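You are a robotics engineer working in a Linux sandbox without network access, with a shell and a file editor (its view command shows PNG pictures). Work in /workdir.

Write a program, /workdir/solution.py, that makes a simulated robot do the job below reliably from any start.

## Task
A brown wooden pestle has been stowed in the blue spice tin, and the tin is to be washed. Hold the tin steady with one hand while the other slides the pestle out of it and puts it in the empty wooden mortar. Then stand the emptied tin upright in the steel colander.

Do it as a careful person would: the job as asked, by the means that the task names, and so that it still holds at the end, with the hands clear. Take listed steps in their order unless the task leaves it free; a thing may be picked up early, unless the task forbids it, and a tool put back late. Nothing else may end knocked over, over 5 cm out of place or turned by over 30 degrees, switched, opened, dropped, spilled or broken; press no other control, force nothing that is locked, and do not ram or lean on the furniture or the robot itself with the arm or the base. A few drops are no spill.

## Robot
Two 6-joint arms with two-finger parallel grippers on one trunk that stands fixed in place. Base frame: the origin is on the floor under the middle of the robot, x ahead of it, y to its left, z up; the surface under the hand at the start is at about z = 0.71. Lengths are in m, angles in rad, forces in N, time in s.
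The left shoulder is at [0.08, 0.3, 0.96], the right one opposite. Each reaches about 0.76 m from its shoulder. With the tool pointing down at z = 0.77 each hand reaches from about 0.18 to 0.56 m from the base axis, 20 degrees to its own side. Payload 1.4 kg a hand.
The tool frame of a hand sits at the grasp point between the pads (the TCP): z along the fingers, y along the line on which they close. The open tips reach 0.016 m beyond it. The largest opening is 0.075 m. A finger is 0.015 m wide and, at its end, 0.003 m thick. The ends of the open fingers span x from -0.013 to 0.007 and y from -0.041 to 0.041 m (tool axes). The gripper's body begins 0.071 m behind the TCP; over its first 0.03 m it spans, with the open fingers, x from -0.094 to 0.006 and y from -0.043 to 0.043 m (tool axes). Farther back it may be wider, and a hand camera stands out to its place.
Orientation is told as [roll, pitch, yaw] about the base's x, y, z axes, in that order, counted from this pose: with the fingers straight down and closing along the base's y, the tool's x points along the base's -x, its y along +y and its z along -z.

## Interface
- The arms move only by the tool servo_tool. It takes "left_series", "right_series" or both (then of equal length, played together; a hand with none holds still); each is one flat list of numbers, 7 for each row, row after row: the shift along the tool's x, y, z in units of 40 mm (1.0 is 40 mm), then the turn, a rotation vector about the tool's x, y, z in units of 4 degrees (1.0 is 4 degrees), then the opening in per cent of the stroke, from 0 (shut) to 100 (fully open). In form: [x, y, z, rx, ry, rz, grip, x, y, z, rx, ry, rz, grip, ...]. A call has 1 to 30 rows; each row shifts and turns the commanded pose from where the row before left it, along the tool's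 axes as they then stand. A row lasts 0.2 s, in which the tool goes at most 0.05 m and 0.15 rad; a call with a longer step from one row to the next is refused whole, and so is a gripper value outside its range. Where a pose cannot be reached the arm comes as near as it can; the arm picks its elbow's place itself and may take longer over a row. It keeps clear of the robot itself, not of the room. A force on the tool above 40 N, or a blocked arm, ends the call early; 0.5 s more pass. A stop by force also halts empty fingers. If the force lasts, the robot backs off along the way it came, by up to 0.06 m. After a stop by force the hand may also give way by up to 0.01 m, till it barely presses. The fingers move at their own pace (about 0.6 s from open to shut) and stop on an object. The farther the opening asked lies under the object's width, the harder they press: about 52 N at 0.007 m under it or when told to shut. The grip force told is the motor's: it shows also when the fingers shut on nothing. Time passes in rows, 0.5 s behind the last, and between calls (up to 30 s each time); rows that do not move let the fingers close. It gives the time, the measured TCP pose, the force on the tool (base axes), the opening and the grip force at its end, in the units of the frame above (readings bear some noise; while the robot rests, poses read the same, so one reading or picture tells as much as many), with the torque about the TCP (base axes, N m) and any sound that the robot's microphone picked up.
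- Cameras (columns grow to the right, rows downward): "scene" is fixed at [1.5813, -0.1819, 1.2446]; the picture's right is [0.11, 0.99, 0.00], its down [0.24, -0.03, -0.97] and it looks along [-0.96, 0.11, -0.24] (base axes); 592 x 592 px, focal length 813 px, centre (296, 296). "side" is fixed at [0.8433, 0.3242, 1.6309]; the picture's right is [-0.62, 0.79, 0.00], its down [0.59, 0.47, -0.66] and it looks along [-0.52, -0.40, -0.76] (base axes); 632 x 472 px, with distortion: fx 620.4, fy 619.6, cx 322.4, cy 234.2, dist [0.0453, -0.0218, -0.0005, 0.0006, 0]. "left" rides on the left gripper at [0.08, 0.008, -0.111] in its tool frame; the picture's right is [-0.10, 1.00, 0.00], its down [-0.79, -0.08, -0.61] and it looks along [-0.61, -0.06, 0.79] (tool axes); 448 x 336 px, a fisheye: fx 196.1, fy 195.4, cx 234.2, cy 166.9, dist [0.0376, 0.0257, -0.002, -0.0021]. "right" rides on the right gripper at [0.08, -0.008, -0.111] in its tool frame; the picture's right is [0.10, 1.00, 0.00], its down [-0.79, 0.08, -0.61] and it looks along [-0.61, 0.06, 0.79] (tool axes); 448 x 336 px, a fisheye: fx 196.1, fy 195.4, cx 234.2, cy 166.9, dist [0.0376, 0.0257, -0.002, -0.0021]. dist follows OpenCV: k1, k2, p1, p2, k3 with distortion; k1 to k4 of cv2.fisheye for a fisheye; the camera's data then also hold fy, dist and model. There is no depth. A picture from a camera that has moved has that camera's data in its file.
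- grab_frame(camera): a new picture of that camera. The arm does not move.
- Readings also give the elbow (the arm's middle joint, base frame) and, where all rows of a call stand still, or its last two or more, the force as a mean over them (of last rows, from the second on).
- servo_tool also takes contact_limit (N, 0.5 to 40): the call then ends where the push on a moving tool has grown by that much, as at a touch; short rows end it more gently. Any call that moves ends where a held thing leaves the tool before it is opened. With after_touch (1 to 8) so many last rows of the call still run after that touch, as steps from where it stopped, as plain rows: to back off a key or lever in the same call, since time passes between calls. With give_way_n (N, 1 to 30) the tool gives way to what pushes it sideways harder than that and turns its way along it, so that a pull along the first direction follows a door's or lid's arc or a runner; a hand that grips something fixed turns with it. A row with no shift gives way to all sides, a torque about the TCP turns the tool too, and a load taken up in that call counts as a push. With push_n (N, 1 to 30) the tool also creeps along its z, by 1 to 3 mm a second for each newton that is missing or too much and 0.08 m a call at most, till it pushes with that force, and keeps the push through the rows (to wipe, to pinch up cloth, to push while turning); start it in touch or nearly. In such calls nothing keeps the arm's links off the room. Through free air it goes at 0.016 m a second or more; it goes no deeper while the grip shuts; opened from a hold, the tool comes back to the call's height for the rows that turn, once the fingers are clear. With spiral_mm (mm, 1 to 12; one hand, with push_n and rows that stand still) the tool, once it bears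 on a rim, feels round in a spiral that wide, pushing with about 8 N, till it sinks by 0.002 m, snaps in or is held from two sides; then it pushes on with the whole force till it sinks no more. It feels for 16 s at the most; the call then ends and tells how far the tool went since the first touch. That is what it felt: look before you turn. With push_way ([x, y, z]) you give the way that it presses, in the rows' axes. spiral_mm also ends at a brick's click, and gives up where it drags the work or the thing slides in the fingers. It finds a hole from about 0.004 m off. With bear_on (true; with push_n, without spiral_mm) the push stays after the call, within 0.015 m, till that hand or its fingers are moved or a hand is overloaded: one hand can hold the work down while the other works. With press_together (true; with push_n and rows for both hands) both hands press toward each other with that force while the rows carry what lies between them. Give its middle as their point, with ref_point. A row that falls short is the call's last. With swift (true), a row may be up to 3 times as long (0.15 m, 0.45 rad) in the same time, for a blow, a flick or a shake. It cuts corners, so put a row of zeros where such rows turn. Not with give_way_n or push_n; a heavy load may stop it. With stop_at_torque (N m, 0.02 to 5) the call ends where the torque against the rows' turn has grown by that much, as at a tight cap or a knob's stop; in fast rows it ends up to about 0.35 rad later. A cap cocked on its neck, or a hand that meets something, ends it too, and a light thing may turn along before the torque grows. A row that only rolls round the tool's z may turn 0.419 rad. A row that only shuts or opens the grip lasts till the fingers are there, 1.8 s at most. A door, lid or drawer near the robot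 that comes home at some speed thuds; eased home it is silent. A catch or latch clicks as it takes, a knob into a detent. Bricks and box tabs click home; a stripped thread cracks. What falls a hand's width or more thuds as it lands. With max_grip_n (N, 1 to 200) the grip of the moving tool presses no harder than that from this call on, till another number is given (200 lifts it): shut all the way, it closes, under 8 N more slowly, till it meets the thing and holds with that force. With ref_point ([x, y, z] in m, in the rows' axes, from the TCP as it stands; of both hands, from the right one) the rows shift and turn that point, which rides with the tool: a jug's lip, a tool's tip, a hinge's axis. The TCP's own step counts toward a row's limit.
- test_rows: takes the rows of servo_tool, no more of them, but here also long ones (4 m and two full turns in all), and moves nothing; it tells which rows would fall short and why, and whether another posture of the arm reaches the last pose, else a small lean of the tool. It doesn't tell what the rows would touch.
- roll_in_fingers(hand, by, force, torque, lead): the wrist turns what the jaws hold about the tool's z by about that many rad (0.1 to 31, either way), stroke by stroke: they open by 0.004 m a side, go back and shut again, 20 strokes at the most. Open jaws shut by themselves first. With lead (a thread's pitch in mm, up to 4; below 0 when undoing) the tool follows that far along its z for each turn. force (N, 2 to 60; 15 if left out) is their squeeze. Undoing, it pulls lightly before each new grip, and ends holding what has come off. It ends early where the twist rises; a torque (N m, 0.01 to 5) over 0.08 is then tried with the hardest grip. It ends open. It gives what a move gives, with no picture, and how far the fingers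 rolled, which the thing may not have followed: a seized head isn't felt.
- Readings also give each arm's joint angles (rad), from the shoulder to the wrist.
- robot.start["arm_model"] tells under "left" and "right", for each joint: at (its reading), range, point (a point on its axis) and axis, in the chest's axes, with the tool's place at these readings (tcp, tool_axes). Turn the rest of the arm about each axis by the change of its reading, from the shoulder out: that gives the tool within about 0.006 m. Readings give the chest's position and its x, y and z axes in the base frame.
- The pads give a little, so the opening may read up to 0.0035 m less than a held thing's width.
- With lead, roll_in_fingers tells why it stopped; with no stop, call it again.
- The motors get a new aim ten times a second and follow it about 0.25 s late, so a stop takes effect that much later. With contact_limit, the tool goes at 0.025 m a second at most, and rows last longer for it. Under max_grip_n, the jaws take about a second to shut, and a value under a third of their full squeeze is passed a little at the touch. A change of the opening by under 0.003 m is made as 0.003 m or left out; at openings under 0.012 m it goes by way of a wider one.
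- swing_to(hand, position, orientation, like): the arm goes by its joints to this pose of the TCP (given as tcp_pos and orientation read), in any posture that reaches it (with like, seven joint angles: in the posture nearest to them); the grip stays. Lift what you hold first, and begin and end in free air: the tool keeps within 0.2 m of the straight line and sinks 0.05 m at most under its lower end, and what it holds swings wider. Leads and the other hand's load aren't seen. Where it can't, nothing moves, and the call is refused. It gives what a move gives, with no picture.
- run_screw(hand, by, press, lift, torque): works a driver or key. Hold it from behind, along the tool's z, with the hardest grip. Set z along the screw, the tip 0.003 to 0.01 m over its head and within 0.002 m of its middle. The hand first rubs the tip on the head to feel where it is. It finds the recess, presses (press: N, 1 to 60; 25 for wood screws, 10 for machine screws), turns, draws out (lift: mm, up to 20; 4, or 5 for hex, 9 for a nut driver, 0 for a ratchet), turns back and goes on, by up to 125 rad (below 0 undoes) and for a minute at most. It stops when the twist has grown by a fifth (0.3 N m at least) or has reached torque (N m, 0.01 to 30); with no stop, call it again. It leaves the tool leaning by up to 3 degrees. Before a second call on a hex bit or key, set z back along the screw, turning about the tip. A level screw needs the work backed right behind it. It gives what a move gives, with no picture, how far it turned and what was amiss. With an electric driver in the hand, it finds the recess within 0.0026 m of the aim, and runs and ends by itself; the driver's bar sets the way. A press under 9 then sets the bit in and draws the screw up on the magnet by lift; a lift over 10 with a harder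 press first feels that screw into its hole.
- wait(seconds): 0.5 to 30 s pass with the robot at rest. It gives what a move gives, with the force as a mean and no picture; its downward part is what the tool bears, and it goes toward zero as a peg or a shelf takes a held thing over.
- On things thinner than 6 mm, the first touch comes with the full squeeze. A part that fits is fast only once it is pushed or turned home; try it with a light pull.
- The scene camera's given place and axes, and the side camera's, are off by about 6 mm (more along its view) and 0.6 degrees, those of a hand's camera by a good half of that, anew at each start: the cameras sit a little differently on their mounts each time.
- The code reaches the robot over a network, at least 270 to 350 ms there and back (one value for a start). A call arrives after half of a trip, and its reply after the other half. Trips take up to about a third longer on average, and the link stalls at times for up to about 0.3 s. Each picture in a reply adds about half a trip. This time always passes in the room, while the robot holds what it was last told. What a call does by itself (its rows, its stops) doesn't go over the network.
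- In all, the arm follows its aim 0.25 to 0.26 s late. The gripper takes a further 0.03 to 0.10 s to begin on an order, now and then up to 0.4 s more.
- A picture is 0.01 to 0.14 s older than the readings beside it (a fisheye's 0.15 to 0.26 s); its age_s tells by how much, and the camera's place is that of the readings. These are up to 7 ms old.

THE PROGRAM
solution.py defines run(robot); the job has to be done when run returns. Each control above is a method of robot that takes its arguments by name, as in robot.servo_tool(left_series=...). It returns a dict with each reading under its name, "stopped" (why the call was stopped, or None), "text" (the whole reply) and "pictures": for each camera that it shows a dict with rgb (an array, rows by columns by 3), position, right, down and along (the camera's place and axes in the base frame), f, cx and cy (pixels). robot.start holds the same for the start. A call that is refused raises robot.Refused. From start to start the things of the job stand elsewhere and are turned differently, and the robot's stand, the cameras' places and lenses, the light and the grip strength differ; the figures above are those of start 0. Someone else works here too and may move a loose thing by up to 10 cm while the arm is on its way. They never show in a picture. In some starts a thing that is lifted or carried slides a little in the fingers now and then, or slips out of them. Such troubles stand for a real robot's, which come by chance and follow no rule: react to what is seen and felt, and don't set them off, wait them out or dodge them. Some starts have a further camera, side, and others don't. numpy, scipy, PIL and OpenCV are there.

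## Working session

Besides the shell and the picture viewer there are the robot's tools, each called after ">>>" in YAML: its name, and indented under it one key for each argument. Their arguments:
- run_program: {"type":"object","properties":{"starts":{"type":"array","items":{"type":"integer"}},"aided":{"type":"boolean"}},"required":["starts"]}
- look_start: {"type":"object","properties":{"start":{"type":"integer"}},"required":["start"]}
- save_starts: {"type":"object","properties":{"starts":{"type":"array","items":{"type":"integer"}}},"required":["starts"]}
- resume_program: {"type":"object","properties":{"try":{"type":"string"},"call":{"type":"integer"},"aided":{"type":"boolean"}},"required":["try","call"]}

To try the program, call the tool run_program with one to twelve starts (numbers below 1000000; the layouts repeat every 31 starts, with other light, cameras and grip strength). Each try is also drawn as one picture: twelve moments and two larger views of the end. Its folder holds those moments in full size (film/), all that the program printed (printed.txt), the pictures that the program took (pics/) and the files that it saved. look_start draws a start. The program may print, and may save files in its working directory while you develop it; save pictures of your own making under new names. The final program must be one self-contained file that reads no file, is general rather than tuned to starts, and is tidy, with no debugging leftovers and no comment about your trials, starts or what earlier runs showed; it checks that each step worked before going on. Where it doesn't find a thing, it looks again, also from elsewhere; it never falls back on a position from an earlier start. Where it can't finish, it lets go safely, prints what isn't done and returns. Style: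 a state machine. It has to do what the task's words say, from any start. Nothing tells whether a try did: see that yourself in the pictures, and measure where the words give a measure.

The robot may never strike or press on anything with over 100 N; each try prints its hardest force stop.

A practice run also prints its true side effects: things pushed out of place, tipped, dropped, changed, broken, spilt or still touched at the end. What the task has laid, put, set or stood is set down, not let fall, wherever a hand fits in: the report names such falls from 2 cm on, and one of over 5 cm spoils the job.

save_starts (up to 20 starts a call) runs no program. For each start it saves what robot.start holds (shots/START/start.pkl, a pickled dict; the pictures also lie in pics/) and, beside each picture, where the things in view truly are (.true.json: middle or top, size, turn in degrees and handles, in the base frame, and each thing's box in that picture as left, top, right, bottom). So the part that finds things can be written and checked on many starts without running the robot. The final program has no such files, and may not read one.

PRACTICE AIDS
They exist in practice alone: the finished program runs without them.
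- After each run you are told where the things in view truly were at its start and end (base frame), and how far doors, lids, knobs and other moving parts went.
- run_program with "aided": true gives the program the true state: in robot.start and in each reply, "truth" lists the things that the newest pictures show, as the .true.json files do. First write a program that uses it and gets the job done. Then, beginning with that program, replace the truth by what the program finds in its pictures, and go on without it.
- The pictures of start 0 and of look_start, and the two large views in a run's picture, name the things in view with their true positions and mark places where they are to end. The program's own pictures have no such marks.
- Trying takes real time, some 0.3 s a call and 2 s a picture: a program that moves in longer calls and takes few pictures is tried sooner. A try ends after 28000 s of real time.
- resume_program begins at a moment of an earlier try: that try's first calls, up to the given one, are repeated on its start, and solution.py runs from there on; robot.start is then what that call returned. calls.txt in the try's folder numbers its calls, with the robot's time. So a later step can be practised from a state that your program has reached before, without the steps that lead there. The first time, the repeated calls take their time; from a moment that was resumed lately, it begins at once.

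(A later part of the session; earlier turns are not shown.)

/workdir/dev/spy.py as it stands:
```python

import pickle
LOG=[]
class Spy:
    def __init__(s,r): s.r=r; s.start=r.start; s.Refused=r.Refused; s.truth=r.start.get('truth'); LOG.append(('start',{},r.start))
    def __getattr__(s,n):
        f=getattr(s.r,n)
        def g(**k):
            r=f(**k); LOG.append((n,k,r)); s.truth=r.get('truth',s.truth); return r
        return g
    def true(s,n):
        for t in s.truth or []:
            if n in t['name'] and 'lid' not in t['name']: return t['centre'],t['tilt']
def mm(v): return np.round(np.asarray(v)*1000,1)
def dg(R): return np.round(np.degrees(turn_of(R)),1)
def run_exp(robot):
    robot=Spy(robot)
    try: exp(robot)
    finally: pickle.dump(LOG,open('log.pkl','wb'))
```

```bash
cd /workdir; ls; ls dev src; wc -l src/*.py; cat dev/build.sh dev/b.sh
```

```text
dev
pics
runs
shots
solution.py
src
src_v1
src_v2
start0
summ.py
dev:
b.sh
base.py
build.sh
c1.txt
c2.txt
cal.pkl
cam.py
cls.py
cover.py
cover2.py
e1.py
e2.py
e3.py
e4.py
feas.py
feas2.py
final_017.py
fing.py
fing2.py
hook.py
inj1.py
inject.py
jo.py
lag.py
lag2.py
lag3.py
layouts.txt
lib.py
m1.png
m2.png
mont.py
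p1a.txt
p1b.txt
plan0.py
plan1.py
plan2.py
plan_after.txt
plan_before.txt
r1.pkl
r2.pkl
refit.py
refit2.py
replay.py
rp.py
rp2.py
rp3.py
rp4.py
s1.txt
s2.txt
same.py
seen.py
slides.py
spy.py
sub.py
surv0.py
t1.py
tr.py
x1.py
x2.py
x3.py
x4.py
x5.py
x6.py
x7.py
x8.py
x9.py

src:
a_geom.py
b_see.py
c_arm.py
d_hand.py
e_world.py
f_plan.py
g_job.py
z_run.py
  112 src/a_geom.py
  439 src/b_see.py
   81 src/c_arm.py
  120 src/d_hand.py
  163 src/e_world.py
  328 src/f_plan.py
  314 src/g_job.py
    4 src/z_run.py
 1561 total
#!/bin/bash
cd /workdir; cat src/[a-y]_*.py "$@" > solution.py
#!/bin/bash
cd /workdir; cat src/[a-y]_*.py dev/spy.py dev/hook.py "$@" > solution.py
```

```bash
cd /workdir; cat src/g_job.py src/z_run.py
```

```text
# ---------------------------------------------------------------- the job

def need(choice, otherwise):
    """The choice, if there is one."""
    if choice is None:
        raise Trouble(otherwise)
    return choice


class Job:
    """The state machine: each state does one step, checks it and returns the next state."""
    SETBACKS = 14  # how many fresh starts and detours it makes before it gives up

    def __init__(self, robot):
        self.robot = robot
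        self.left, self.right = self.hands = [Hand(robot, name) for name in HANDS]
        self.scene = Scene(robot, self.hands)
        self.plan = Planner(self.scene)
        self.mortar, self.colander, self.tin, self.pestle = self.scene.things
        self.lookouts = [((0.06, 0.0, 0.02), 0, 60), ((0.02, 0.1, 0.0), -35, 50), ((0.05, -0.12, 0.0), 0, 50)]

    def work(self):
        state, setbacks = self.survey, 0
        while state:
            setbacks += state in (self.recover, self.straighten_pestle, self.bring_tin)
            if setbacks > self.SETBACKS:
                state = self.give_up
            try:
                state = state()
            except (Trouble, self.robot.Refused) as trouble:
                print(f"{state.__name__}: {trouble}")
                state = self.recover

    @property
    def pestle_done(self):
        pestle, mortar = self.pestle, self.mortar
        inside = mortar.contains(pestle) and mortar.off_axis(pestle.middle) < mortar.radius
        return inside and not pestle.holder and pestle.seen > Scene.FOUND

    @property
    def tin_done(self):
        tin = self.tin
        return self.colander.contains(tin) and tin.pose.tilt < 8 and not tin.holder and tin.seen > Scene.FOUND

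    # ---- moves that the states share

    def run_along(self, hand, path):
        stopped = hand.follow(path)
        if hand.holds and not hand.grips(hand.holds):
            raise Trouble(f"the {hand.holds.name} slipped out of the {hand.name} hand")
        if stopped:
            raise Trouble(f"the {hand.name} hand was stopped: {stopped}")

    def travel(self, hand, goal):
        self.run_along(hand, self.plan.route(hand, goal))

    def move(self, hand, *goals, pace=0.01):
        self.run_along(hand, hand.line(goals, pace))

    def take(self, grip):
        """Closes in on a thing by sight and grips it."""
        hand, thing = grip.hand, grip.thing
        planned = grip.pose().p
        hand.failed.append(grip)
        hand.grip(thing.opening)
        self.travel(hand, grip.pose(grip.STANDOFF, grip.perch))
        steps = [(grip.STANDOFF, rise) for rise in (0.06, 0.0) if rise < grip.perch] + [(0.026, 0.0), (0.0, 0.0)]
        for back, rise in steps:
            self.scene.look(hand)
            if np.linalg.norm(grip.pose().p - planned) > 0.02 or thing.seen < Scene.FOUND:
                raise Trouble(f"the {thing.name} is not where it was")
            self.move(hand, grip.pose(back, rise))
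        for _ in range(3):
            self.scene.look(hand)
            if (abs(hand.pose.into(grip.pose().p)) < [0.005, 0.003, 0.004]).all():
                break
            self.move(hand, grip.pose())
        hand.grip(0.0)
        self.scene.stir(thing)
        if not hand.grips(thing):
            raise Trouble(f"the {hand.name} hand missed the {thing.name}")
        hand.failed.pop()
        hand.holds, thing.holder = thing, hand
        self.scene.look(hand)

    def lift(self, thing):
        """Lifts a thing a little. If it slides in the fingers meanwhile, it is put back."""
        hand = thing.holder
        if thing.carried:
            return
        before, gripped_at = thing.pose, thing.pose.into(hand.pose.p)
        thing.put(before, hand)
        self.move(hand, hand.pose.shifted(LIFT * UP))
        self.scene.look(hand)
        if np.linalg.norm(thing.pose.into(hand.pose.p) - gripped_at) > 0.015 and before.tilt < 10:
            self.touch_down(hand, hand.pose.shifted((before.p[2] - thing.pose.p[2]) * UP))
            thing.put(before)
            raise Trouble(f"the {thing.name} slid in the fingers")

    def touch_down(self, hand, pose):
        """Lowers what a hand carries until it touches, with the hand at about this pose, and lets go."""
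        for _ in range(4):
            hand.follow(hand.line([pose.shifted(-0.012 * UP)], 0.004), contact_limit=5)
            if hand.pose.p[2] < pose.p[2] + 0.008:
                break
        self.let_go(hand)

    def set_down(self, place):
        """Carries a thing over its place, lowers it by sight until it touches, and lets go."""
        thing, hand = place.thing, place.thing.holder
        self.travel(hand, place.pose(place.rise))
        for rise in [place.rise] + [rise for rise in (0.06, 0.018) if rise < place.rise]:
            self.scene.look(hand)
            off = place.pose().p - hand.pose.p
            if np.hypot(off[0], off[1]) > 0.035 or (place.vessel and place.vessel.seen < Scene.FOUND):
                raise Trouble(f"the place for the {thing.name} is not where it was")
            self.move(hand, place.pose(rise))
        self.scene.look(hand)
        self.touch_down(hand, place.pose())
        if place.vessel:
            thing.put(thing.pose, place.vessel)
        else:
            thing.put(Pose([*thing.pose.p[:2], place.foot[2]], place.R))

    def put_aside(self, hand):
        """Sets down what a hand carries at a free place or, failing that, right under it."""
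        thing = hand.holds
        try:
            place = self.plan.stood(self.plan.spots(), hand) if thing is self.tin else None
            self.set_down(need(place or self.plan.laid(thing, hand), "there is no free place"))
        except Trouble:
            lowest = placed(thing.balls(), thing.pose)[:, 2].min()
            self.touch_down(hand, hand.pose.shifted((TABLE - lowest) * UP))

    def let_go(self, hand):
        """Opens a hand, and notes that what it held is on its own again."""
        if hand.opening < OPEN:
            hand.grip(OPEN)
        thing, hand.holds = hand.holds, None
        if thing:
            thing.put(thing.pose, None if thing.base is hand else thing.base)
            thing.holder = None

    def back_off(self, hand):
        """Opens a hand and takes it back from whatever is between its fingers."""
        self.let_go(hand)
        if min(thing.off_axis(hand.pose.p) for thing in (self.tin, self.pestle)) < 0.035:
            self.run_along(hand, self.plan.way_back(hand))

    def withdraw(self, hand):
        """Opens a hand and takes it to its place high over the table's edge."""
        if span(hand.pose, hand.park) > 0.04:
            self.back_off(hand)
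            self.travel(hand, hand.park)

    # ---- states

    def survey(self):
        """Finds everything and picks the step that is due."""
        missing = self.scene.survey()
        tin, pestle = self.tin, self.pestle
        if missing:
            print("not found:", ", ".join(missing))
            return self.look_elsewhere if self.lookouts else self.give_up
        if pestle.holder:
            return self.draw_pestle if tin.contains(pestle) else self.place_pestle
        if pestle.base is tin:
            return self.bring_tin if tin.carried else self.grip_pestle if tin.holder is self.left else self.hold_tin
        if not self.pestle_done:
            return self.fetch_pestle
        if not self.tin_done:
            return self.place_tin if tin.carried else self.take_tin
        return self.finish

    def look_elsewhere(self):
        """Takes the free hands, and so their cameras, to other places high over the table."""
        shift, azimuth, pitch = self.lookouts.pop(0)
        for hand in self.hands:
            if not hand.holds:
                self.move(hand, hand.pose.shifted(max(0.0, 1.0 - hand.pose.p[2]) * UP), pace=0.025)
                lookout = hand.park.p + np.multiply(shift, (1, hand.side, 1))
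                self.travel(hand, Pose(lookout, pointing(hand.side * azimuth, pitch)))
        return self.survey

    def hold_tin(self):
        """Grips the tin with the left hand, where that leaves the pestle free for the right."""
        self.withdraw(self.right)
        hold = self.plan.hold()
        if hold is None or hold.cost > 2.0:
            return self.make_room
        self.take(hold)
        return self.grip_pestle

    def grip_pestle(self):
        """Grips the pestle's top with the right hand."""
        pull = self.plan.pull()
        if pull is None:
            return self.make_room
        self.take(pull)
        return self.draw_pestle

    def make_room(self):
        """The two hands do not fit side by side: either the pestle leans the wrong way or the tin stands awkwardly."""
        self.withdraw(self.left)
        top = self.tin.pose.into(self.pestle.pose.out(self.pestle.height * UP))
        return self.straighten_pestle if np.hypot(top[0], top[1]) > 0.012 else self.bring_tin

    def straighten_pestle(self):
        """Stands the pestle upright in the middle of the tin."""
        hand, pestle = self.right, self.pestle
        self.take(need(cheapest(self.plan.pulls()), "the right hand cannot get at the pestle"))
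        upright = Pose(self.tin.pose.out(self.tin.floor * UP), turn(np.cross(pestle.pose.axis, UP)) @ pestle.pose.R)
        self.move(hand, upright.then(pestle.pose.inverse().then(hand.pose)), pace=0.004)
        pestle.put(upright, self.tin)
        self.withdraw(hand)
        return self.survey

    def draw_pestle(self):
        """Slides the pestle up and out while the left hand holds the tin."""
        pestle, hand = self.pestle, self.right
        pestle.put(pestle.pose, hand)
        for _ in range(3):
            way = need(self.plan.draw(pestle.local.inverse(), hand.angles, 0.3), "the pestle cannot be drawn out")
            self.move(hand, *[pose for pose in way[:-1] if pose.p[2] > hand.pose.p[2]], way[-1], pace=0.012)
            self.scene.look(hand)
            if self.tin.pose.into(pestle.pose.p)[2] > self.tin.height + 0.022:
                return self.place_pestle
        raise Trouble("the pestle did not come clear of the tin")

    def fetch_pestle(self):
        """Picks the pestle up from where it has fallen."""
        pestle = self.pestle
        self.withdraw(self.left)
        pick = self.plan.pick_pestle()
        if pick is None and pestle.pose.tilt > 70:
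            pestle.pose = pestle.pose.then(Pose(pestle.height * UP, leaning(0, 180)))
            pick = self.plan.pick_pestle()
        self.take(need(pick, "the right hand cannot get at the pestle"))
        self.lift(pestle)
        return self.place_pestle

    def place_pestle(self):
        """Leans the pestle in the mortar."""
        self.set_down(need(self.plan.in_mortar(), "the right hand cannot reach into the mortar"))
        hand = self.right
        self.move(hand, hand.pose.shifted(0.03 * (UP - hand.pose.axis)))
        self.withdraw(hand)
        return self.survey

    def take_tin(self):
        """Grips the tin anew, from above, so that the hand will fit into the colander with it."""
        carry = self.plan.carry()
        if carry is None:
            return self.bring_tin
        self.back_off(self.left)
        self.take(carry)
        self.lift(self.tin)
        return self.place_tin

    def place_tin(self):
        """Stands the tin in the middle of the colander."""
        place = self.plan.in_colander() if self.tin.holder is self.left else None
        if place is None:
            return self.bring_tin
        self.set_down(place)
        self.withdraw(self.left)
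        return self.survey

    def bring_tin(self):
        """Stands the tin where the hands can get at it better."""
        if not self.tin.holder:
            for hand in self.hands:
                self.withdraw(hand)
            self.take(need(self.plan.pick_tin(), "no hand can get at the tin"))
        hand = self.tin.holder
        self.lift(self.tin)
        place = self.plan.handy_place()
        if place is None and self.tin.pose.tilt > 20:
            place = self.plan.laid(self.tin, hand)
        self.set_down(need(place, "there is no better place for the tin"))
        self.withdraw(hand)
        return self.survey

    def recover(self):
        """Takes back the hands that hold nothing, so as to look afresh."""
        for hand in self.hands:
            if not (hand.holds and hand.grips(hand.holds)):
                self.let_go(hand)
                self.withdraw(hand)
        return self.survey

    def give_up(self):
        """Sets down what is carried, lets go and tells what is not done."""
        for hand in self.hands[::-1]:
            try:
                if hand.holds and hand.holds.carried and hand.grips(hand.holds):
                    self.put_aside(hand)
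                self.withdraw(hand)
            except (Trouble, self.robot.Refused) as trouble:
                print(f"the {hand.name} hand stays where it is: {trouble}")
        if not self.pestle_done:
            print("Not done: the pestle is not in the mortar.")
        if not self.tin_done:
            print("Not done: the tin does not stand in the colander.")
        return None

    def finish(self):
        """Takes the hands clear."""
        for hand in self.hands:
            self.withdraw(hand)
        print("Done: the pestle is in the mortar and the tin stands in the colander.")
        return None


def run(robot):
    Job(robot).work()
```

```bash
cd /workdir; cat src/a_geom.py src/b_see.py
```

```text
"""Takes the pestle out of the spice tin, puts it in the mortar and stands the tin in the colander.

The outlines of the four things are fitted to all pictures at once, together with the true poses of the hands and the
cameras (Scene). Grips, places and ways are chosen by reach and clearance (Planner). A state machine (Job) does the
steps, checks each of them by sight and by the fingers' width, and looks afresh after any setback.
"""
from functools import cache
from itertools import combinations

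import cv2
import numpy as np
from scipy.sparse.csgraph import dijkstra
from scipy.spatial.distance import cdist
from scipy.spatial.transform import Rotation

TABLE = 0.71  # the height of the table's top
OPEN = 0.075  # the fingers' largest opening
UP = np.array([0.0, 0.0, 1.0])
HANDS = ("left", "right")


# ---------------------------------------------------------------- geometry

def unit(v):
    return v / (np.linalg.norm(v, axis=-1, keepdims=True) + 1e-12)


def ramp(x, zero, one):
    return np.clip((x - zero) / (one - zero), 0.0, 1.0)


def turn(vector):
    return Rotation.from_rotvec(vector).as_matrix()


def turn_of(matrix):
    return Rotation.from_matrix(matrix).as_rotvec()


def heading(v):
    return np.degrees(np.arctan2(v[1], v[0]))


def level(azimuth):
    return np.array([np.cos(np.radians(azimuth)), np.sin(np.radians(azimuth)), 0.0])


def pointing(azimuth, pitch):
    """Tool axes with the fingers along an azimuth, pitched down, closing level (degrees)."""
    z = level(azimuth) * np.cos(np.radians(pitch)) - UP * np.sin(np.radians(pitch))
    y = level(azimuth + 90)
    return np.column_stack([np.cross(y, z), y, z])


def leaning(azimuth, tilt):
    """The axes of a thing whose top leans that far toward the azimuth (degrees)."""
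    return turn(np.radians(tilt) * level(azimuth + 90))


def along(corners, step):
    """Evenly spaced points on a polyline."""
    corners = np.asarray(corners, float)
    way = np.r_[0, np.cumsum(np.linalg.norm(np.diff(corners, axis=0), axis=1))]
    at = np.linspace(0, way[-1], max(2, int(way[-1] / step) + 1))
    return np.column_stack([np.interp(at, way, c) for c in corners.T])


def ring(radius, height, start=0.0, end=2 * np.pi, count=72):
    a = np.linspace(start, end, count, endpoint=False) + (end - start) / count / 2
    return np.column_stack([radius * np.cos(a), radius * np.sin(a), np.full(count, height)])


class Pose:
    """A place p and axes R in the base frame."""

    def __init__(self, p, R=np.eye(3)):
        self.p, self.R = np.array(p, float), np.array(R, float)

    def out(self, local):
        return self.p + np.asarray(local) @ self.R.T

    def into(self, points):
        return (np.asarray(points) - self.p) @ self.R

    def then(self, other):
        return Pose(self.out(other.p), self.R @ other.R)

    def inverse(self):
        return Pose(-self.p @ self.R, self.R.T)

    def shifted(self, shift):
        return Pose(self.p + shift, self.R)

    def toward(self, other, part):
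        return Pose(self.p + part * (other.p - self.p), turn(part * turn_of(other.R @ self.R.T)) @ self.R)

    @property
    def axis(self):
        return self.R[:, 2]

    @property
    def tilt(self):
        return np.degrees(np.arccos(np.clip(self.R[2, 2], -1, 1)))


class Body(Pose):
    """A pose to be fitted, with how far it may lie from its first guess (m and degrees)."""

    def __init__(self, pose, shift, angle):
        super().__init__(pose.p, pose.R)
        self.guess = Pose(pose.p, pose.R)
        self.spread = np.r_[np.broadcast_to(shift, 3), np.radians(np.broadcast_to(angle, 3))] + 1e-5


# ---------------------------------------------------------------- colours
# A colour is (log brightness, log red/green, log blue/green).

def colours(rgb):
    logs = np.log(rgb + 8.0)
    return np.log(rgb.mean(-1) + 8.0), logs[..., 0] - logs[..., 1], logs[..., 2] - logs[..., 1]


def blue(c):
    return ramp(c[2], 0.03, 0.18) * ramp(c[1] + c[2], 0.08, 0.24) * ramp(c[1], 0.5, 0.35)


def brown(c):
    return ramp(c[1], 0.42, 0.60) * ramp(c[2], -0.15, -0.35)


def grey(c):
    return ramp(abs(c[1] - 0.04), 0.26, 0.14) * ramp(abs(c[2] + 0.02), 0.30, 0.16)


def blue_edge(inner, outer):
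    return blue(inner) * ramp(inner[2] - outer[2] + 0.5 * np.minimum(inner[1] - outer[1], 0.2), 0.04, 0.2)


def brown_edge(inner, outer):
    return ramp(inner[1], 0.35, 0.55) * ramp(inner[1] - outer[1], 0.04, 0.22)


def hollow_edge(inner, outer):
    return ramp(inner[1], 0.25, 0.42) * ramp(outer[0] - inner[0], 0.08, 0.35)


def steel_edge(inner, outer):
    warmer = (outer[1] - outer[2]) - (inner[1] - inner[2])
    return grey(inner) * np.maximum(ramp(abs(warmer), 0.12, 0.45), 0.5 * ramp(inner[0] - outer[0], 0.2, 0.6))


def any_edge(inner, outer):
    return ramp(sum(abs(a - b) for a, b in zip(inner, outer)), 0.25, 0.7)


def finger_edge(inner, outer):
    warmer = (outer[1] - outer[2]) - (inner[1] - inner[2])
    dark = grey(inner) * ramp(inner[0], 5.0, 4.7)
    return dark * np.maximum(ramp(warmer, 0.1, 0.4), ramp(outer[0] - inner[0], 0.2, 0.6))


# ---------------------------------------------------------------- things
# Things are turned about their own z, with the foot at the origin. For an eye in these axes, outlines() gives
# curves as (points, a point on the inner side, edge test) and patches() gives (points, colour, weight).
# `wall` is the middle line (radius, height) of the solid part, which reaches `thick` to both sides of it.
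# What is in a vessel rests on its `floor`, leans by about one of its `tilts` and shows through its `window`.
# A hand comes to a thing with its fingers `opening` apart, and goes on till the TCP is `bite` beyond its middle line.

def silhouette(profile, eye, step):
    """Points on the outline that an eye sees of a shape with this profile (radius, height)."""
    points = np.vstack([ring(r, h) for r, h in profile])
    ahead = unit(points.mean(0) - eye)
    across = unit(np.cross(ahead, [0.3, 0.2, 0.93]))
    rays = points - eye
    flat = np.column_stack([rays @ across, rays @ np.cross(ahead, across)]) / np.maximum(rays @ ahead, 1e-3)[:, None]
    hull = cv2.convexHull((1000 * flat).astype(np.float32), returnPoints=False).ravel()
    return along(points[np.r_[hull, hull[0]]], step)


class Thing:
    """Something that rests on the table, sits in a vessel or is carried."""
    rests = (0,)  # the tilts at which it can rest on the table

    def __init__(self, *vessels):
        self.vessels = vessels  # those that it fits into
        self.base = None  # the vessel or the hand that it goes with
        self.local = None  # its pose in the axes of that base
        self.holder = None  # the hand that grips it
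        self.stirred = True  # whether it may have been pushed since the last look
        self.seen = 0.0  # the share of its outline that the last look confirmed

    @property
    def pose(self):
        return self.base.pose.then(self.local) if self.base else self.local

    @pose.setter
    def pose(self, pose):
        self.local = self.base.pose.inverse().then(pose) if self.base else Pose(pose.p, pose.R)

    @property
    def carried(self):
        return self.base is not None and (self.base is self.holder or self.base.carried)

    @property
    def standing(self):
        return self.base is None and self.local.tilt < 10

    @property
    def lying(self):
        return self.base is None and self.local.tilt > 20

    def put(self, pose, base=None):
        """Notes that the thing is now at about this pose and goes with that base."""
        self.base, self.stirred = base, True
        self.pose = pose

    def body(self):
        """The pose for a fit, with how far the thing may have shifted and turned since the last look."""
        if self.carried:
            return Body(self.pose, 0.008, 4.0)
        if self.standing:
            return Body(self.pose, np.multiply((1, 1, 0), 0.03 if self.stirred else 0.003), 0.0)
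        shift, angle = (np.array([0.006, 0.006, 0.002]), 4.0) if self.stirred else (np.full(3, 0.001), 0.3)
        if self.base and self.pose.tilt < 12 and abs(self.local.p[2] - self.base.floor) < 0.02:
            on_floor = Pose([*self.local.p[:2], self.base.floor], self.local.R)
            return Body(self.base.pose.then(on_floor), shift * (1, 1, 0), angle)
        return Body(self.pose, shift, angle)

    def contains(self, thing):
        """Whether the thing's foot is in this vessel, with its top uppermost."""
        foot = self.pose.into(thing.pose.p)
        inside = np.hypot(foot[0], foot[1]) < self.radius and -0.01 < foot[2] < self.height + 0.01
        return inside and thing.pose.tilt < 75

    def hides(self, points, eye):
        """Which points lie in this vessel where the eye does not see them through its window."""
        points, eye = self.pose.into(points), self.pose.into(eye)
        inside = (np.hypot(points[..., 0], points[..., 1]) < self.radius) & (points[..., 2] < self.height + 0.01)
        part = (self.height - points[..., 2]) / np.maximum(eye[2] - points[..., 2], 1e-3)
        crossing = points + part[..., None] * (eye - points)
        return inside & (np.hypot(crossing[..., 0], crossing[..., 1]) >= self.window)

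    @property
    def middle(self):
        return self.pose.out([0, 0, self.height / 2])

    def off_axis(self, points):
        """How far the points lie from the thing's middle line."""
        local = self.pose.into(points)
        return np.linalg.norm(local - np.clip(local[..., 2:], 0.0, self.height) * UP, axis=-1)

    def balls(self):
        """Small balls (x, y, z, r) all round the thing, in its own axes."""
        return np.vstack([np.column_stack([ring(self.radius, h, count=10), np.full(10, 0.003)])
                          for h in np.linspace(0, self.height, 8)])

    def gap(self, balls):
        """The least distance between these balls and the thing."""
        local = self.pose.into(balls[:, :3])
        flat = np.column_stack([np.hypot(local[:, 0], local[:, 1]), local[:, 2]])[:, None] - self.wall[:-1]
        edges = np.diff(self.wall, axis=0)
        part = np.clip((flat * edges).sum(-1) / (edges ** 2).sum(-1), 0, 1)
        return (np.linalg.norm(flat - part[..., None] * edges, axis=-1).min(1) - balls[:, 3]).min() - self.thick


class Tin(Thing):
    name, radius, height, label = "tin", 0.036, 0.16, 0.14
    floor, tilts, window, rests = 0.004, (0,), 0.0, (0, 90)
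    opening, bite = OPEN, -0.004
    wall, thick = np.array([(0, 0), (radius, 0), (radius, height)]), 0.0

    def outlines(self, eye):
        facing = np.arctan2(eye[1], eye[0])
        half = np.arccos(min(0.99, self.radius / np.hypot(eye[0], eye[1])))
        middle = np.array([0, 0, self.label / 2])
        curves = []
        for a in (facing - half, facing + half):
            x, y = self.radius * np.cos(a), self.radius * np.sin(a)
            curves.append((along([(x, y, 0.008), (x, y, self.label - 0.005)], 0.004), middle, blue_edge))
        for h in (0.003, self.label):
            arc = ring(self.radius, h, facing - 0.85 * half, facing + 0.85 * half, 18)
            curves.append((arc, arc * [1, 1, 0] + middle, blue_edge))
        return curves

    def patches(self, eye):
        facing = np.arctan2(eye[1], eye[0])
        front = np.vstack([ring(self.radius, h, facing - 1.0, facing + 1.0, 4) for h in np.linspace(0.015, 0.125, 6)])
        return [(front, blue, 1.0), (silhouette([(0.055, -0.02), (0.055, 0.16)], eye, 0.025), blue, -0.8)]


class Pestle(Thing):
    name, radius, height = "pestle", 0.020, 0.224
    opening, bite, rests = 0.065, 0.005, (90,)
    profile = [(0.009, 0.0), (0.017, 0.007), (0.021, 0.02), (0.022, 0.108), (0.020, 0.219), (0.014, 0.224)]
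    waist = (0.108, 0.15, 0.219), (1.0, 0.89, 1.0)  # heights, and the share of that profile's radius there
    wall, thick = np.array([(0, 0.02), (0, height - 0.02)]), 0.022

    def outlines(self, eye):
        points = silhouette(self.profile, eye, 0.004)
        points[:, :2] *= np.interp(points[:, 2:], *self.waist)
        return [(points, points * [0, 0, 0.9] + [0, 0, 0.011], brown_edge)]

    def patches(self, eye):
        inside = silhouette([(0.008, 0.012), (0.008, self.height - 0.012)], eye, 0.02)
        around = silhouette([(0.038, -0.012), (0.036, self.height + 0.012)], eye, 0.02)
        return [(inside, brown, 1.0), (around, brown, -1.0)]


class Mortar(Thing):
    name, radius, height, mouth = "mortar", 0.078, 0.103, 0.061
    floor, tilts, window = 0.027, (30, 48), 0.0
    profile = [(0.052, 0.0), (0.061, 0.012), (0.068, 0.035), (0.073, 0.065), (0.077, 0.092), (0.074, 0.100)]
    wall, thick = np.array([(0, 0.018), (0.05, 0.018), (0.062, 0.045), (0.069, 0.094)]), 0.009

    def outlines(self, eye):
        curves = [(silhouette(self.profile, eye, 0.008), np.array([0, 0, 0.05]), brown_edge)]
        if eye[2] > self.height + 0.2 * np.hypot(eye[0], eye[1]):
            curves.append((ring(self.mouth, 0.101, count=48), np.array([0, 0, 0.101]), hollow_edge))
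        return curves

    def patches(self, eye):
        inside = np.vstack([silhouette([(0.04, 0.01), (0.066, 0.092)], eye, 0.02), ring(0.03, 0.06, count=6)])
        return [(inside, brown, 1.0), (silhouette([(0.075, -0.015), (0.1, 0.115)], eye, 0.025), brown, -0.8)]


class Colander(Thing):
    """Its wall has a brim as wide as the handles, whichever way they point."""
    name, radius, height = "colander", 0.118, 0.120
    floor, tilts, window = 0.022, (0, 35, 55, 75), 0.108
    wall = np.array([(0, 0.022), (0.055, 0.022), (0.09, 0.05), (0.108, 0.085), (0.116, 0.119), (0.147, 0.122)])
    thick = 0.003

    def outlines(self, eye):
        return [(ring(self.radius, self.height), np.array([0, 0, self.height]), steel_edge)]

    def patches(self, eye):
        inside = np.vstack([ring(0.1, self.height, count=24), ring(0.05, self.height, count=8)])
        return [(inside, grey, 1.0), (ring(0.14, self.height, count=32), grey, -1.0)]


class Mouth:
    """The bare band round the tin's open end, in the tin's axes."""
    vessels = ()

    def outlines(self, eye):
        return [(ring(Tin.radius, Tin.height, count=40), np.array([0, 0, Tin.height - 0.01]), any_edge)]


class Fingers:
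    """The edges of a hand's open fingers that its own camera sees, in the tool's axes."""
    vessels = ()
    inner = [(-0.001, 0.0375, 0.0145), (-0.007, 0.0375, 0.012), (-0.021, 0.0375, -0.004), (-0.039, 0.0385, -0.024)]
    outer = [(0.005, 0.0413, 0.012), (0.005, 0.0442, -0.005), (0.005, 0.0532, -0.030), (0.005, 0.0592, -0.045)]

    def outlines(self, eye):
        return [(along(np.multiply(edge, [1, side, 1]), 0.003), np.array([0.005, side * 0.040, -0.03]), finger_edge)
                for edge in (self.inner, self.outer) for side in (-1, 1)]


# ---------------------------------------------------------------- pictures

class View:
    """A picture whose camera rides at `mount` on `body`."""

    def __init__(self, picture, body, mount):
        self.lens, self.body, self.mount = picture, body, mount
        self.screen, self.maps = None, {}
        self.rgb = cv2.GaussianBlur(picture["rgb"].astype(np.float32), (0, 0), 0.6)
        self.soft = cv2.GaussianBlur(self.rgb, (0, 0), 1.2)
        self.focal = picture["f"]

    @property
    def camera(self):
        return self.body.then(self.mount)

    def project(self, points):
        lens, q = self.lens, self.camera.into(points)
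        k = lens.get("dist")
        if lens.get("model") == "fisheye":
            r = np.hypot(q[..., 0], q[..., 1]) + 1e-12
            a = np.minimum(np.arctan2(r, q[..., 2]), 1.6)
            scale = a * (1 + a ** 2 * np.polyval(k[::-1], a ** 2)) / r
            x, y = q[..., 0] * scale, q[..., 1] * scale
        else:
            x, y = (np.clip(q[..., i] / np.maximum(q[..., 2], 1e-3), -1.5, 1.5) for i in (0, 1))
            if k is not None:
                rr = x * x + y * y
                scale = 1 + rr * (k[0] + rr * (k[1] + rr * k[4]))
                x, y = (x * scale + 2 * k[2] * x * y + k[3] * (rr + 2 * x * x),
                        y * scale + 2 * k[3] * x * y + k[2] * (rr + 2 * y * y))
        return np.stack([self.focal * x + lens["cx"], lens.get("fy", self.focal) * y + lens["cy"]], -1)

    def sample(self, image, pixels):
        flat = pixels.reshape(-1, pixels.shape[-2], 2).astype(np.float32)
        values = cv2.remap(image, flat[..., 0], flat[..., 1], cv2.INTER_LINEAR, borderMode=cv2.BORDER_REPLICATE)
        return values.reshape(pixels.shape[:-1] + image.shape[2:])

    def map(self, colour):
        if colour not in self.maps:
            self.maps[colour] = colour(colours(self.soft)).astype(np.float32)
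        return self.maps[colour]

    def shows(self, points, pixels, vessels):
        """Which points lie in the picture and are hidden neither by the robot nor in these vessels."""
        rows, columns = self.rgb.shape[:2]
        seen = (pixels > 3).all(-1) & (pixels < [columns - 4, rows - 4]).all(-1)
        if self.lens.get("model") == "fisheye":
            seen &= np.hypot(pixels[..., 0] - self.lens["cx"], pixels[..., 1] - self.lens["cy"]) < 1.12 * self.focal
        if self.screen is not None:
            far = np.linalg.norm(points - self.camera.p, axis=-1)
            spot = np.clip(pixels.astype(int), 0, [columns - 1, rows - 1])
            seen &= far < self.screen[spot[..., 1], spot[..., 0]]
        for vessel in vessels:
            seen &= ~vessel.hides(points, self.camera.p)
        return seen

    def hide_behind(self, balls):
        """Notes for each pixel how far off the nearest of these balls is."""
        self.screen = np.full(self.rgb.shape[:2], 9.0, np.float32)
        far = np.linalg.norm(balls[:, :3] - self.camera.p, axis=1)
        pixels = self.project(balls[:, :3])
        ahead = self.camera.into(balls[:, :3])[:, 2] > 0.02
        for i in np.argsort(-far):
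            if ahead[i]:
                size = int(self.focal * balls[i, 3] / far[i]) + 3
                cv2.circle(self.screen, tuple(int(v) for v in pixels[i]), size, float(far[i]) - 0.05, -1)


class Sighting:
    """The outline of one shape, at one body, in one view. It may lie `slack` (m) from where it is expected."""

    def __init__(self, view, shape, body, slack):
        self.view, self.shape, self.body, self.slack = view, shape, body, slack
        self.scale = view.focal / np.linalg.norm(body.p - view.camera.p)  # pixels to the metre
        self.offset = np.zeros(2)
        self.support, self.count = 0.0, 0

    def trace(self):
        """The visible outline as it is expected: own points, pixels, outward normals and edge tests."""
        view, parts = self.view, []
        for points, inner, test in self.shape.outlines(self.body.into(view.camera.p)):
            world = self.body.out(points)
            pixels = view.project(world)
            normals = unit(np.gradient(pixels, axis=0))[:, ::-1] * [1, -1]
            inward = view.project(self.body.out(points + 0.1 * (inner - points))) - pixels
            normals *= -np.sign((normals * inward).sum(1, keepdims=True))
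            keep = view.shows(world, pixels + self.offset, self.shape.vessels)
            if keep.any():
                parts.append((points[keep], pixels[keep] + self.offset, normals[keep], test))
        return parts

    def slide(self, reach):
        """Slides the outline over the picture by up to `reach` pixels to where it fits best."""
        steps = np.arange(-int(reach / 2), int(reach / 2) + 1) * 2.0
        shifts = np.stack(np.meshgrid(steps, steps), -1).reshape(-1, 1, 2)
        score = np.zeros(len(shifts))
        for _, pixels, normals, test in self.trace():
            inner, outer = (self.view.sample(self.view.soft, pixels + shifts + d * normals) for d in (-2.5, 2.5))
            score += test(colours(inner), colours(outer)).sum(1)
        score *= 1 - 0.15 * (shifts[:, 0] ** 2).sum(1) / reach ** 2
        self.offset = shifts[score.argmax(), 0] if score.max() > 0 else np.zeros(2)

    def measure(self, reach):
        """Finds, across each point of the outline, the best edge within `reach` pixels."""
        way = np.arange(-reach - 3.5, reach + 3.6, 0.5)
        found = []
        for points, pixels, normals, test in self.trace():
            rgb = self.view.sample(self.view.rgb, pixels[:, None] + way[:, None] * normals[:, None])
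            last = len(way) - 7

            def at(shift):
                return rgb[:, 7 + shift:last + shift]

            change = at(2) + at(1) - at(-1) - at(-2)
            slope = np.sqrt(((change - 0.6 * change.mean(-1, keepdims=True)) ** 2).sum(-1))
            match = test(colours((at(-3) + at(-5)) / 2), colours((at(3) + at(5)) / 2))
            peak = np.zeros_like(match)
            peak[:, 1:-1] = (slope[:, 1:-1] >= slope[:, :-2]) & (slope[:, 1:-1] > slope[:, 2:])
            match = match * peak * slope / (slope + 12)
            best = np.clip((match * (1 - 0.4 * (way[7:last] / reach) ** 2)).argmax(1), 1, last - 9)
            each = np.arange(len(best))
            a, b, c = (slope[each, best + d] for d in (-1, 0, 1))
            across = way[7 + best] + 0.5 * np.clip((a - c) / np.minimum(2 * (a - 2 * b + c), -1e-6), -0.5, 0.5)
            found.append((points, pixels + across[:, None] * normals, normals, ramp(match[each, best], 0.1, 0.5)))
        self.offset = np.zeros(2)
        self.count = sum(len(part[0]) for part in found)
        if found:
            self.points, self.edges, self.normals, self.weights = map(np.concatenate, zip(*found))

    def misses(self, shift=0.0):
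        """How many pixels the outline lies beside the edges found."""
        return ((self.view.project(self.body.out(self.points) + shift) - self.edges) * self.normals).sum(1)


def adjust(sightings, tolerance):
    """Moves the bodies of things and cameras so that the outlines meet their edges."""
    bodies = list({id(b): b for s in sightings for b in (s.body, s.view.body)}.values())
    slot = {id(b): np.arange(6 * i, 6 * i + 6) for i, b in enumerate(bodies)}
    firmness = np.concatenate([b.spread for b in bodies]) ** -2.0
    for _ in range(4):
        normal = np.diag(firmness)
        pull = -firmness * np.concatenate([np.r_[b.p - b.guess.p, turn_of(b.R @ b.guess.R.T)] for b in bodies])
        for s in sightings:
            if not s.count:
                continue
            miss = s.misses()
            slope = np.column_stack([s.misses(d) - miss for d in 1e-5 * np.eye(3)]) / 1e-5
            world = s.body.out(s.points)
            rows = np.hstack([slope, np.cross(world - s.body.p, slope),
                              -slope, -np.cross(world - s.view.body.p, slope)])
            weight = s.weights / (1 + (miss / tolerance) ** 2) ** 2 / max(1.5, tolerance) ** 2
            both = np.r_[slot[id(s.body)], slot[id(s.view.body)]]
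            normal[np.ix_(both, both)] += rows.T @ (weight[:, None] * rows)
            pull[both] -= rows.T @ (weight * miss)
        step = np.linalg.solve(normal, pull)
        for b in bodies:
            b.p, b.R = b.p + step[slot[id(b)][:3]], turn(step[slot[id(b)][3:]]) @ b.R


def fit(sightings):
    """Fits the sightings together and notes how many points of each outline lie on their edge."""
    for s in sightings:
        s.slide(np.clip(s.slack * s.scale + 1.5 * s.view.focal * s.view.body.spread[3:].max(), 4, 44))
    coarse_to_fine = (0.008, 6, (40, 15, 6)), (0.008, 6, (6, 3)), (0, 6, (3,)), (0, 4, (2,)), (0, 3, (1.5,))
    for metres, pixels, tolerances in coarse_to_fine:
        for s in sightings:
            s.measure(int(np.clip(metres * s.scale, pixels, 14)))
        for tolerance in tolerances:
            adjust(sightings, tolerance)
    for s in sightings:
        s.support = (s.weights * (abs(s.misses()) < 1.5)).sum() if s.count else 0.0


def search(views, shape, spots, R=np.eye(3)):
    """How well the views show the shape's colours with its foot at each of the spots and its axes as R."""
    total, shown = np.zeros(len(spots)), np.zeros(len(spots))
    cells = np.floor(spots[:, :2] / 0.12) @ [1, 1000]
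    for view in views:
        for cell in np.unique(cells):
            here = cells == cell
            score, share = 0.0, 1.0
            for points, colour, weight in shape.patches((view.camera.p - spots[here].mean(0)) @ R):
                world = spots[here, None] + points @ R.T
                pixels = view.project(world)
                seen = view.shows(world, pixels, shape.vessels)
                values = view.sample(view.map(colour), pixels)
                score = score + weight * (values * seen).sum(1) / np.maximum(seen.sum(1), 1)
                share = np.minimum(share, seen.mean(1))
            total[here] += score * share
            shown[here] += share
    return total / (shown + 0.5)
```

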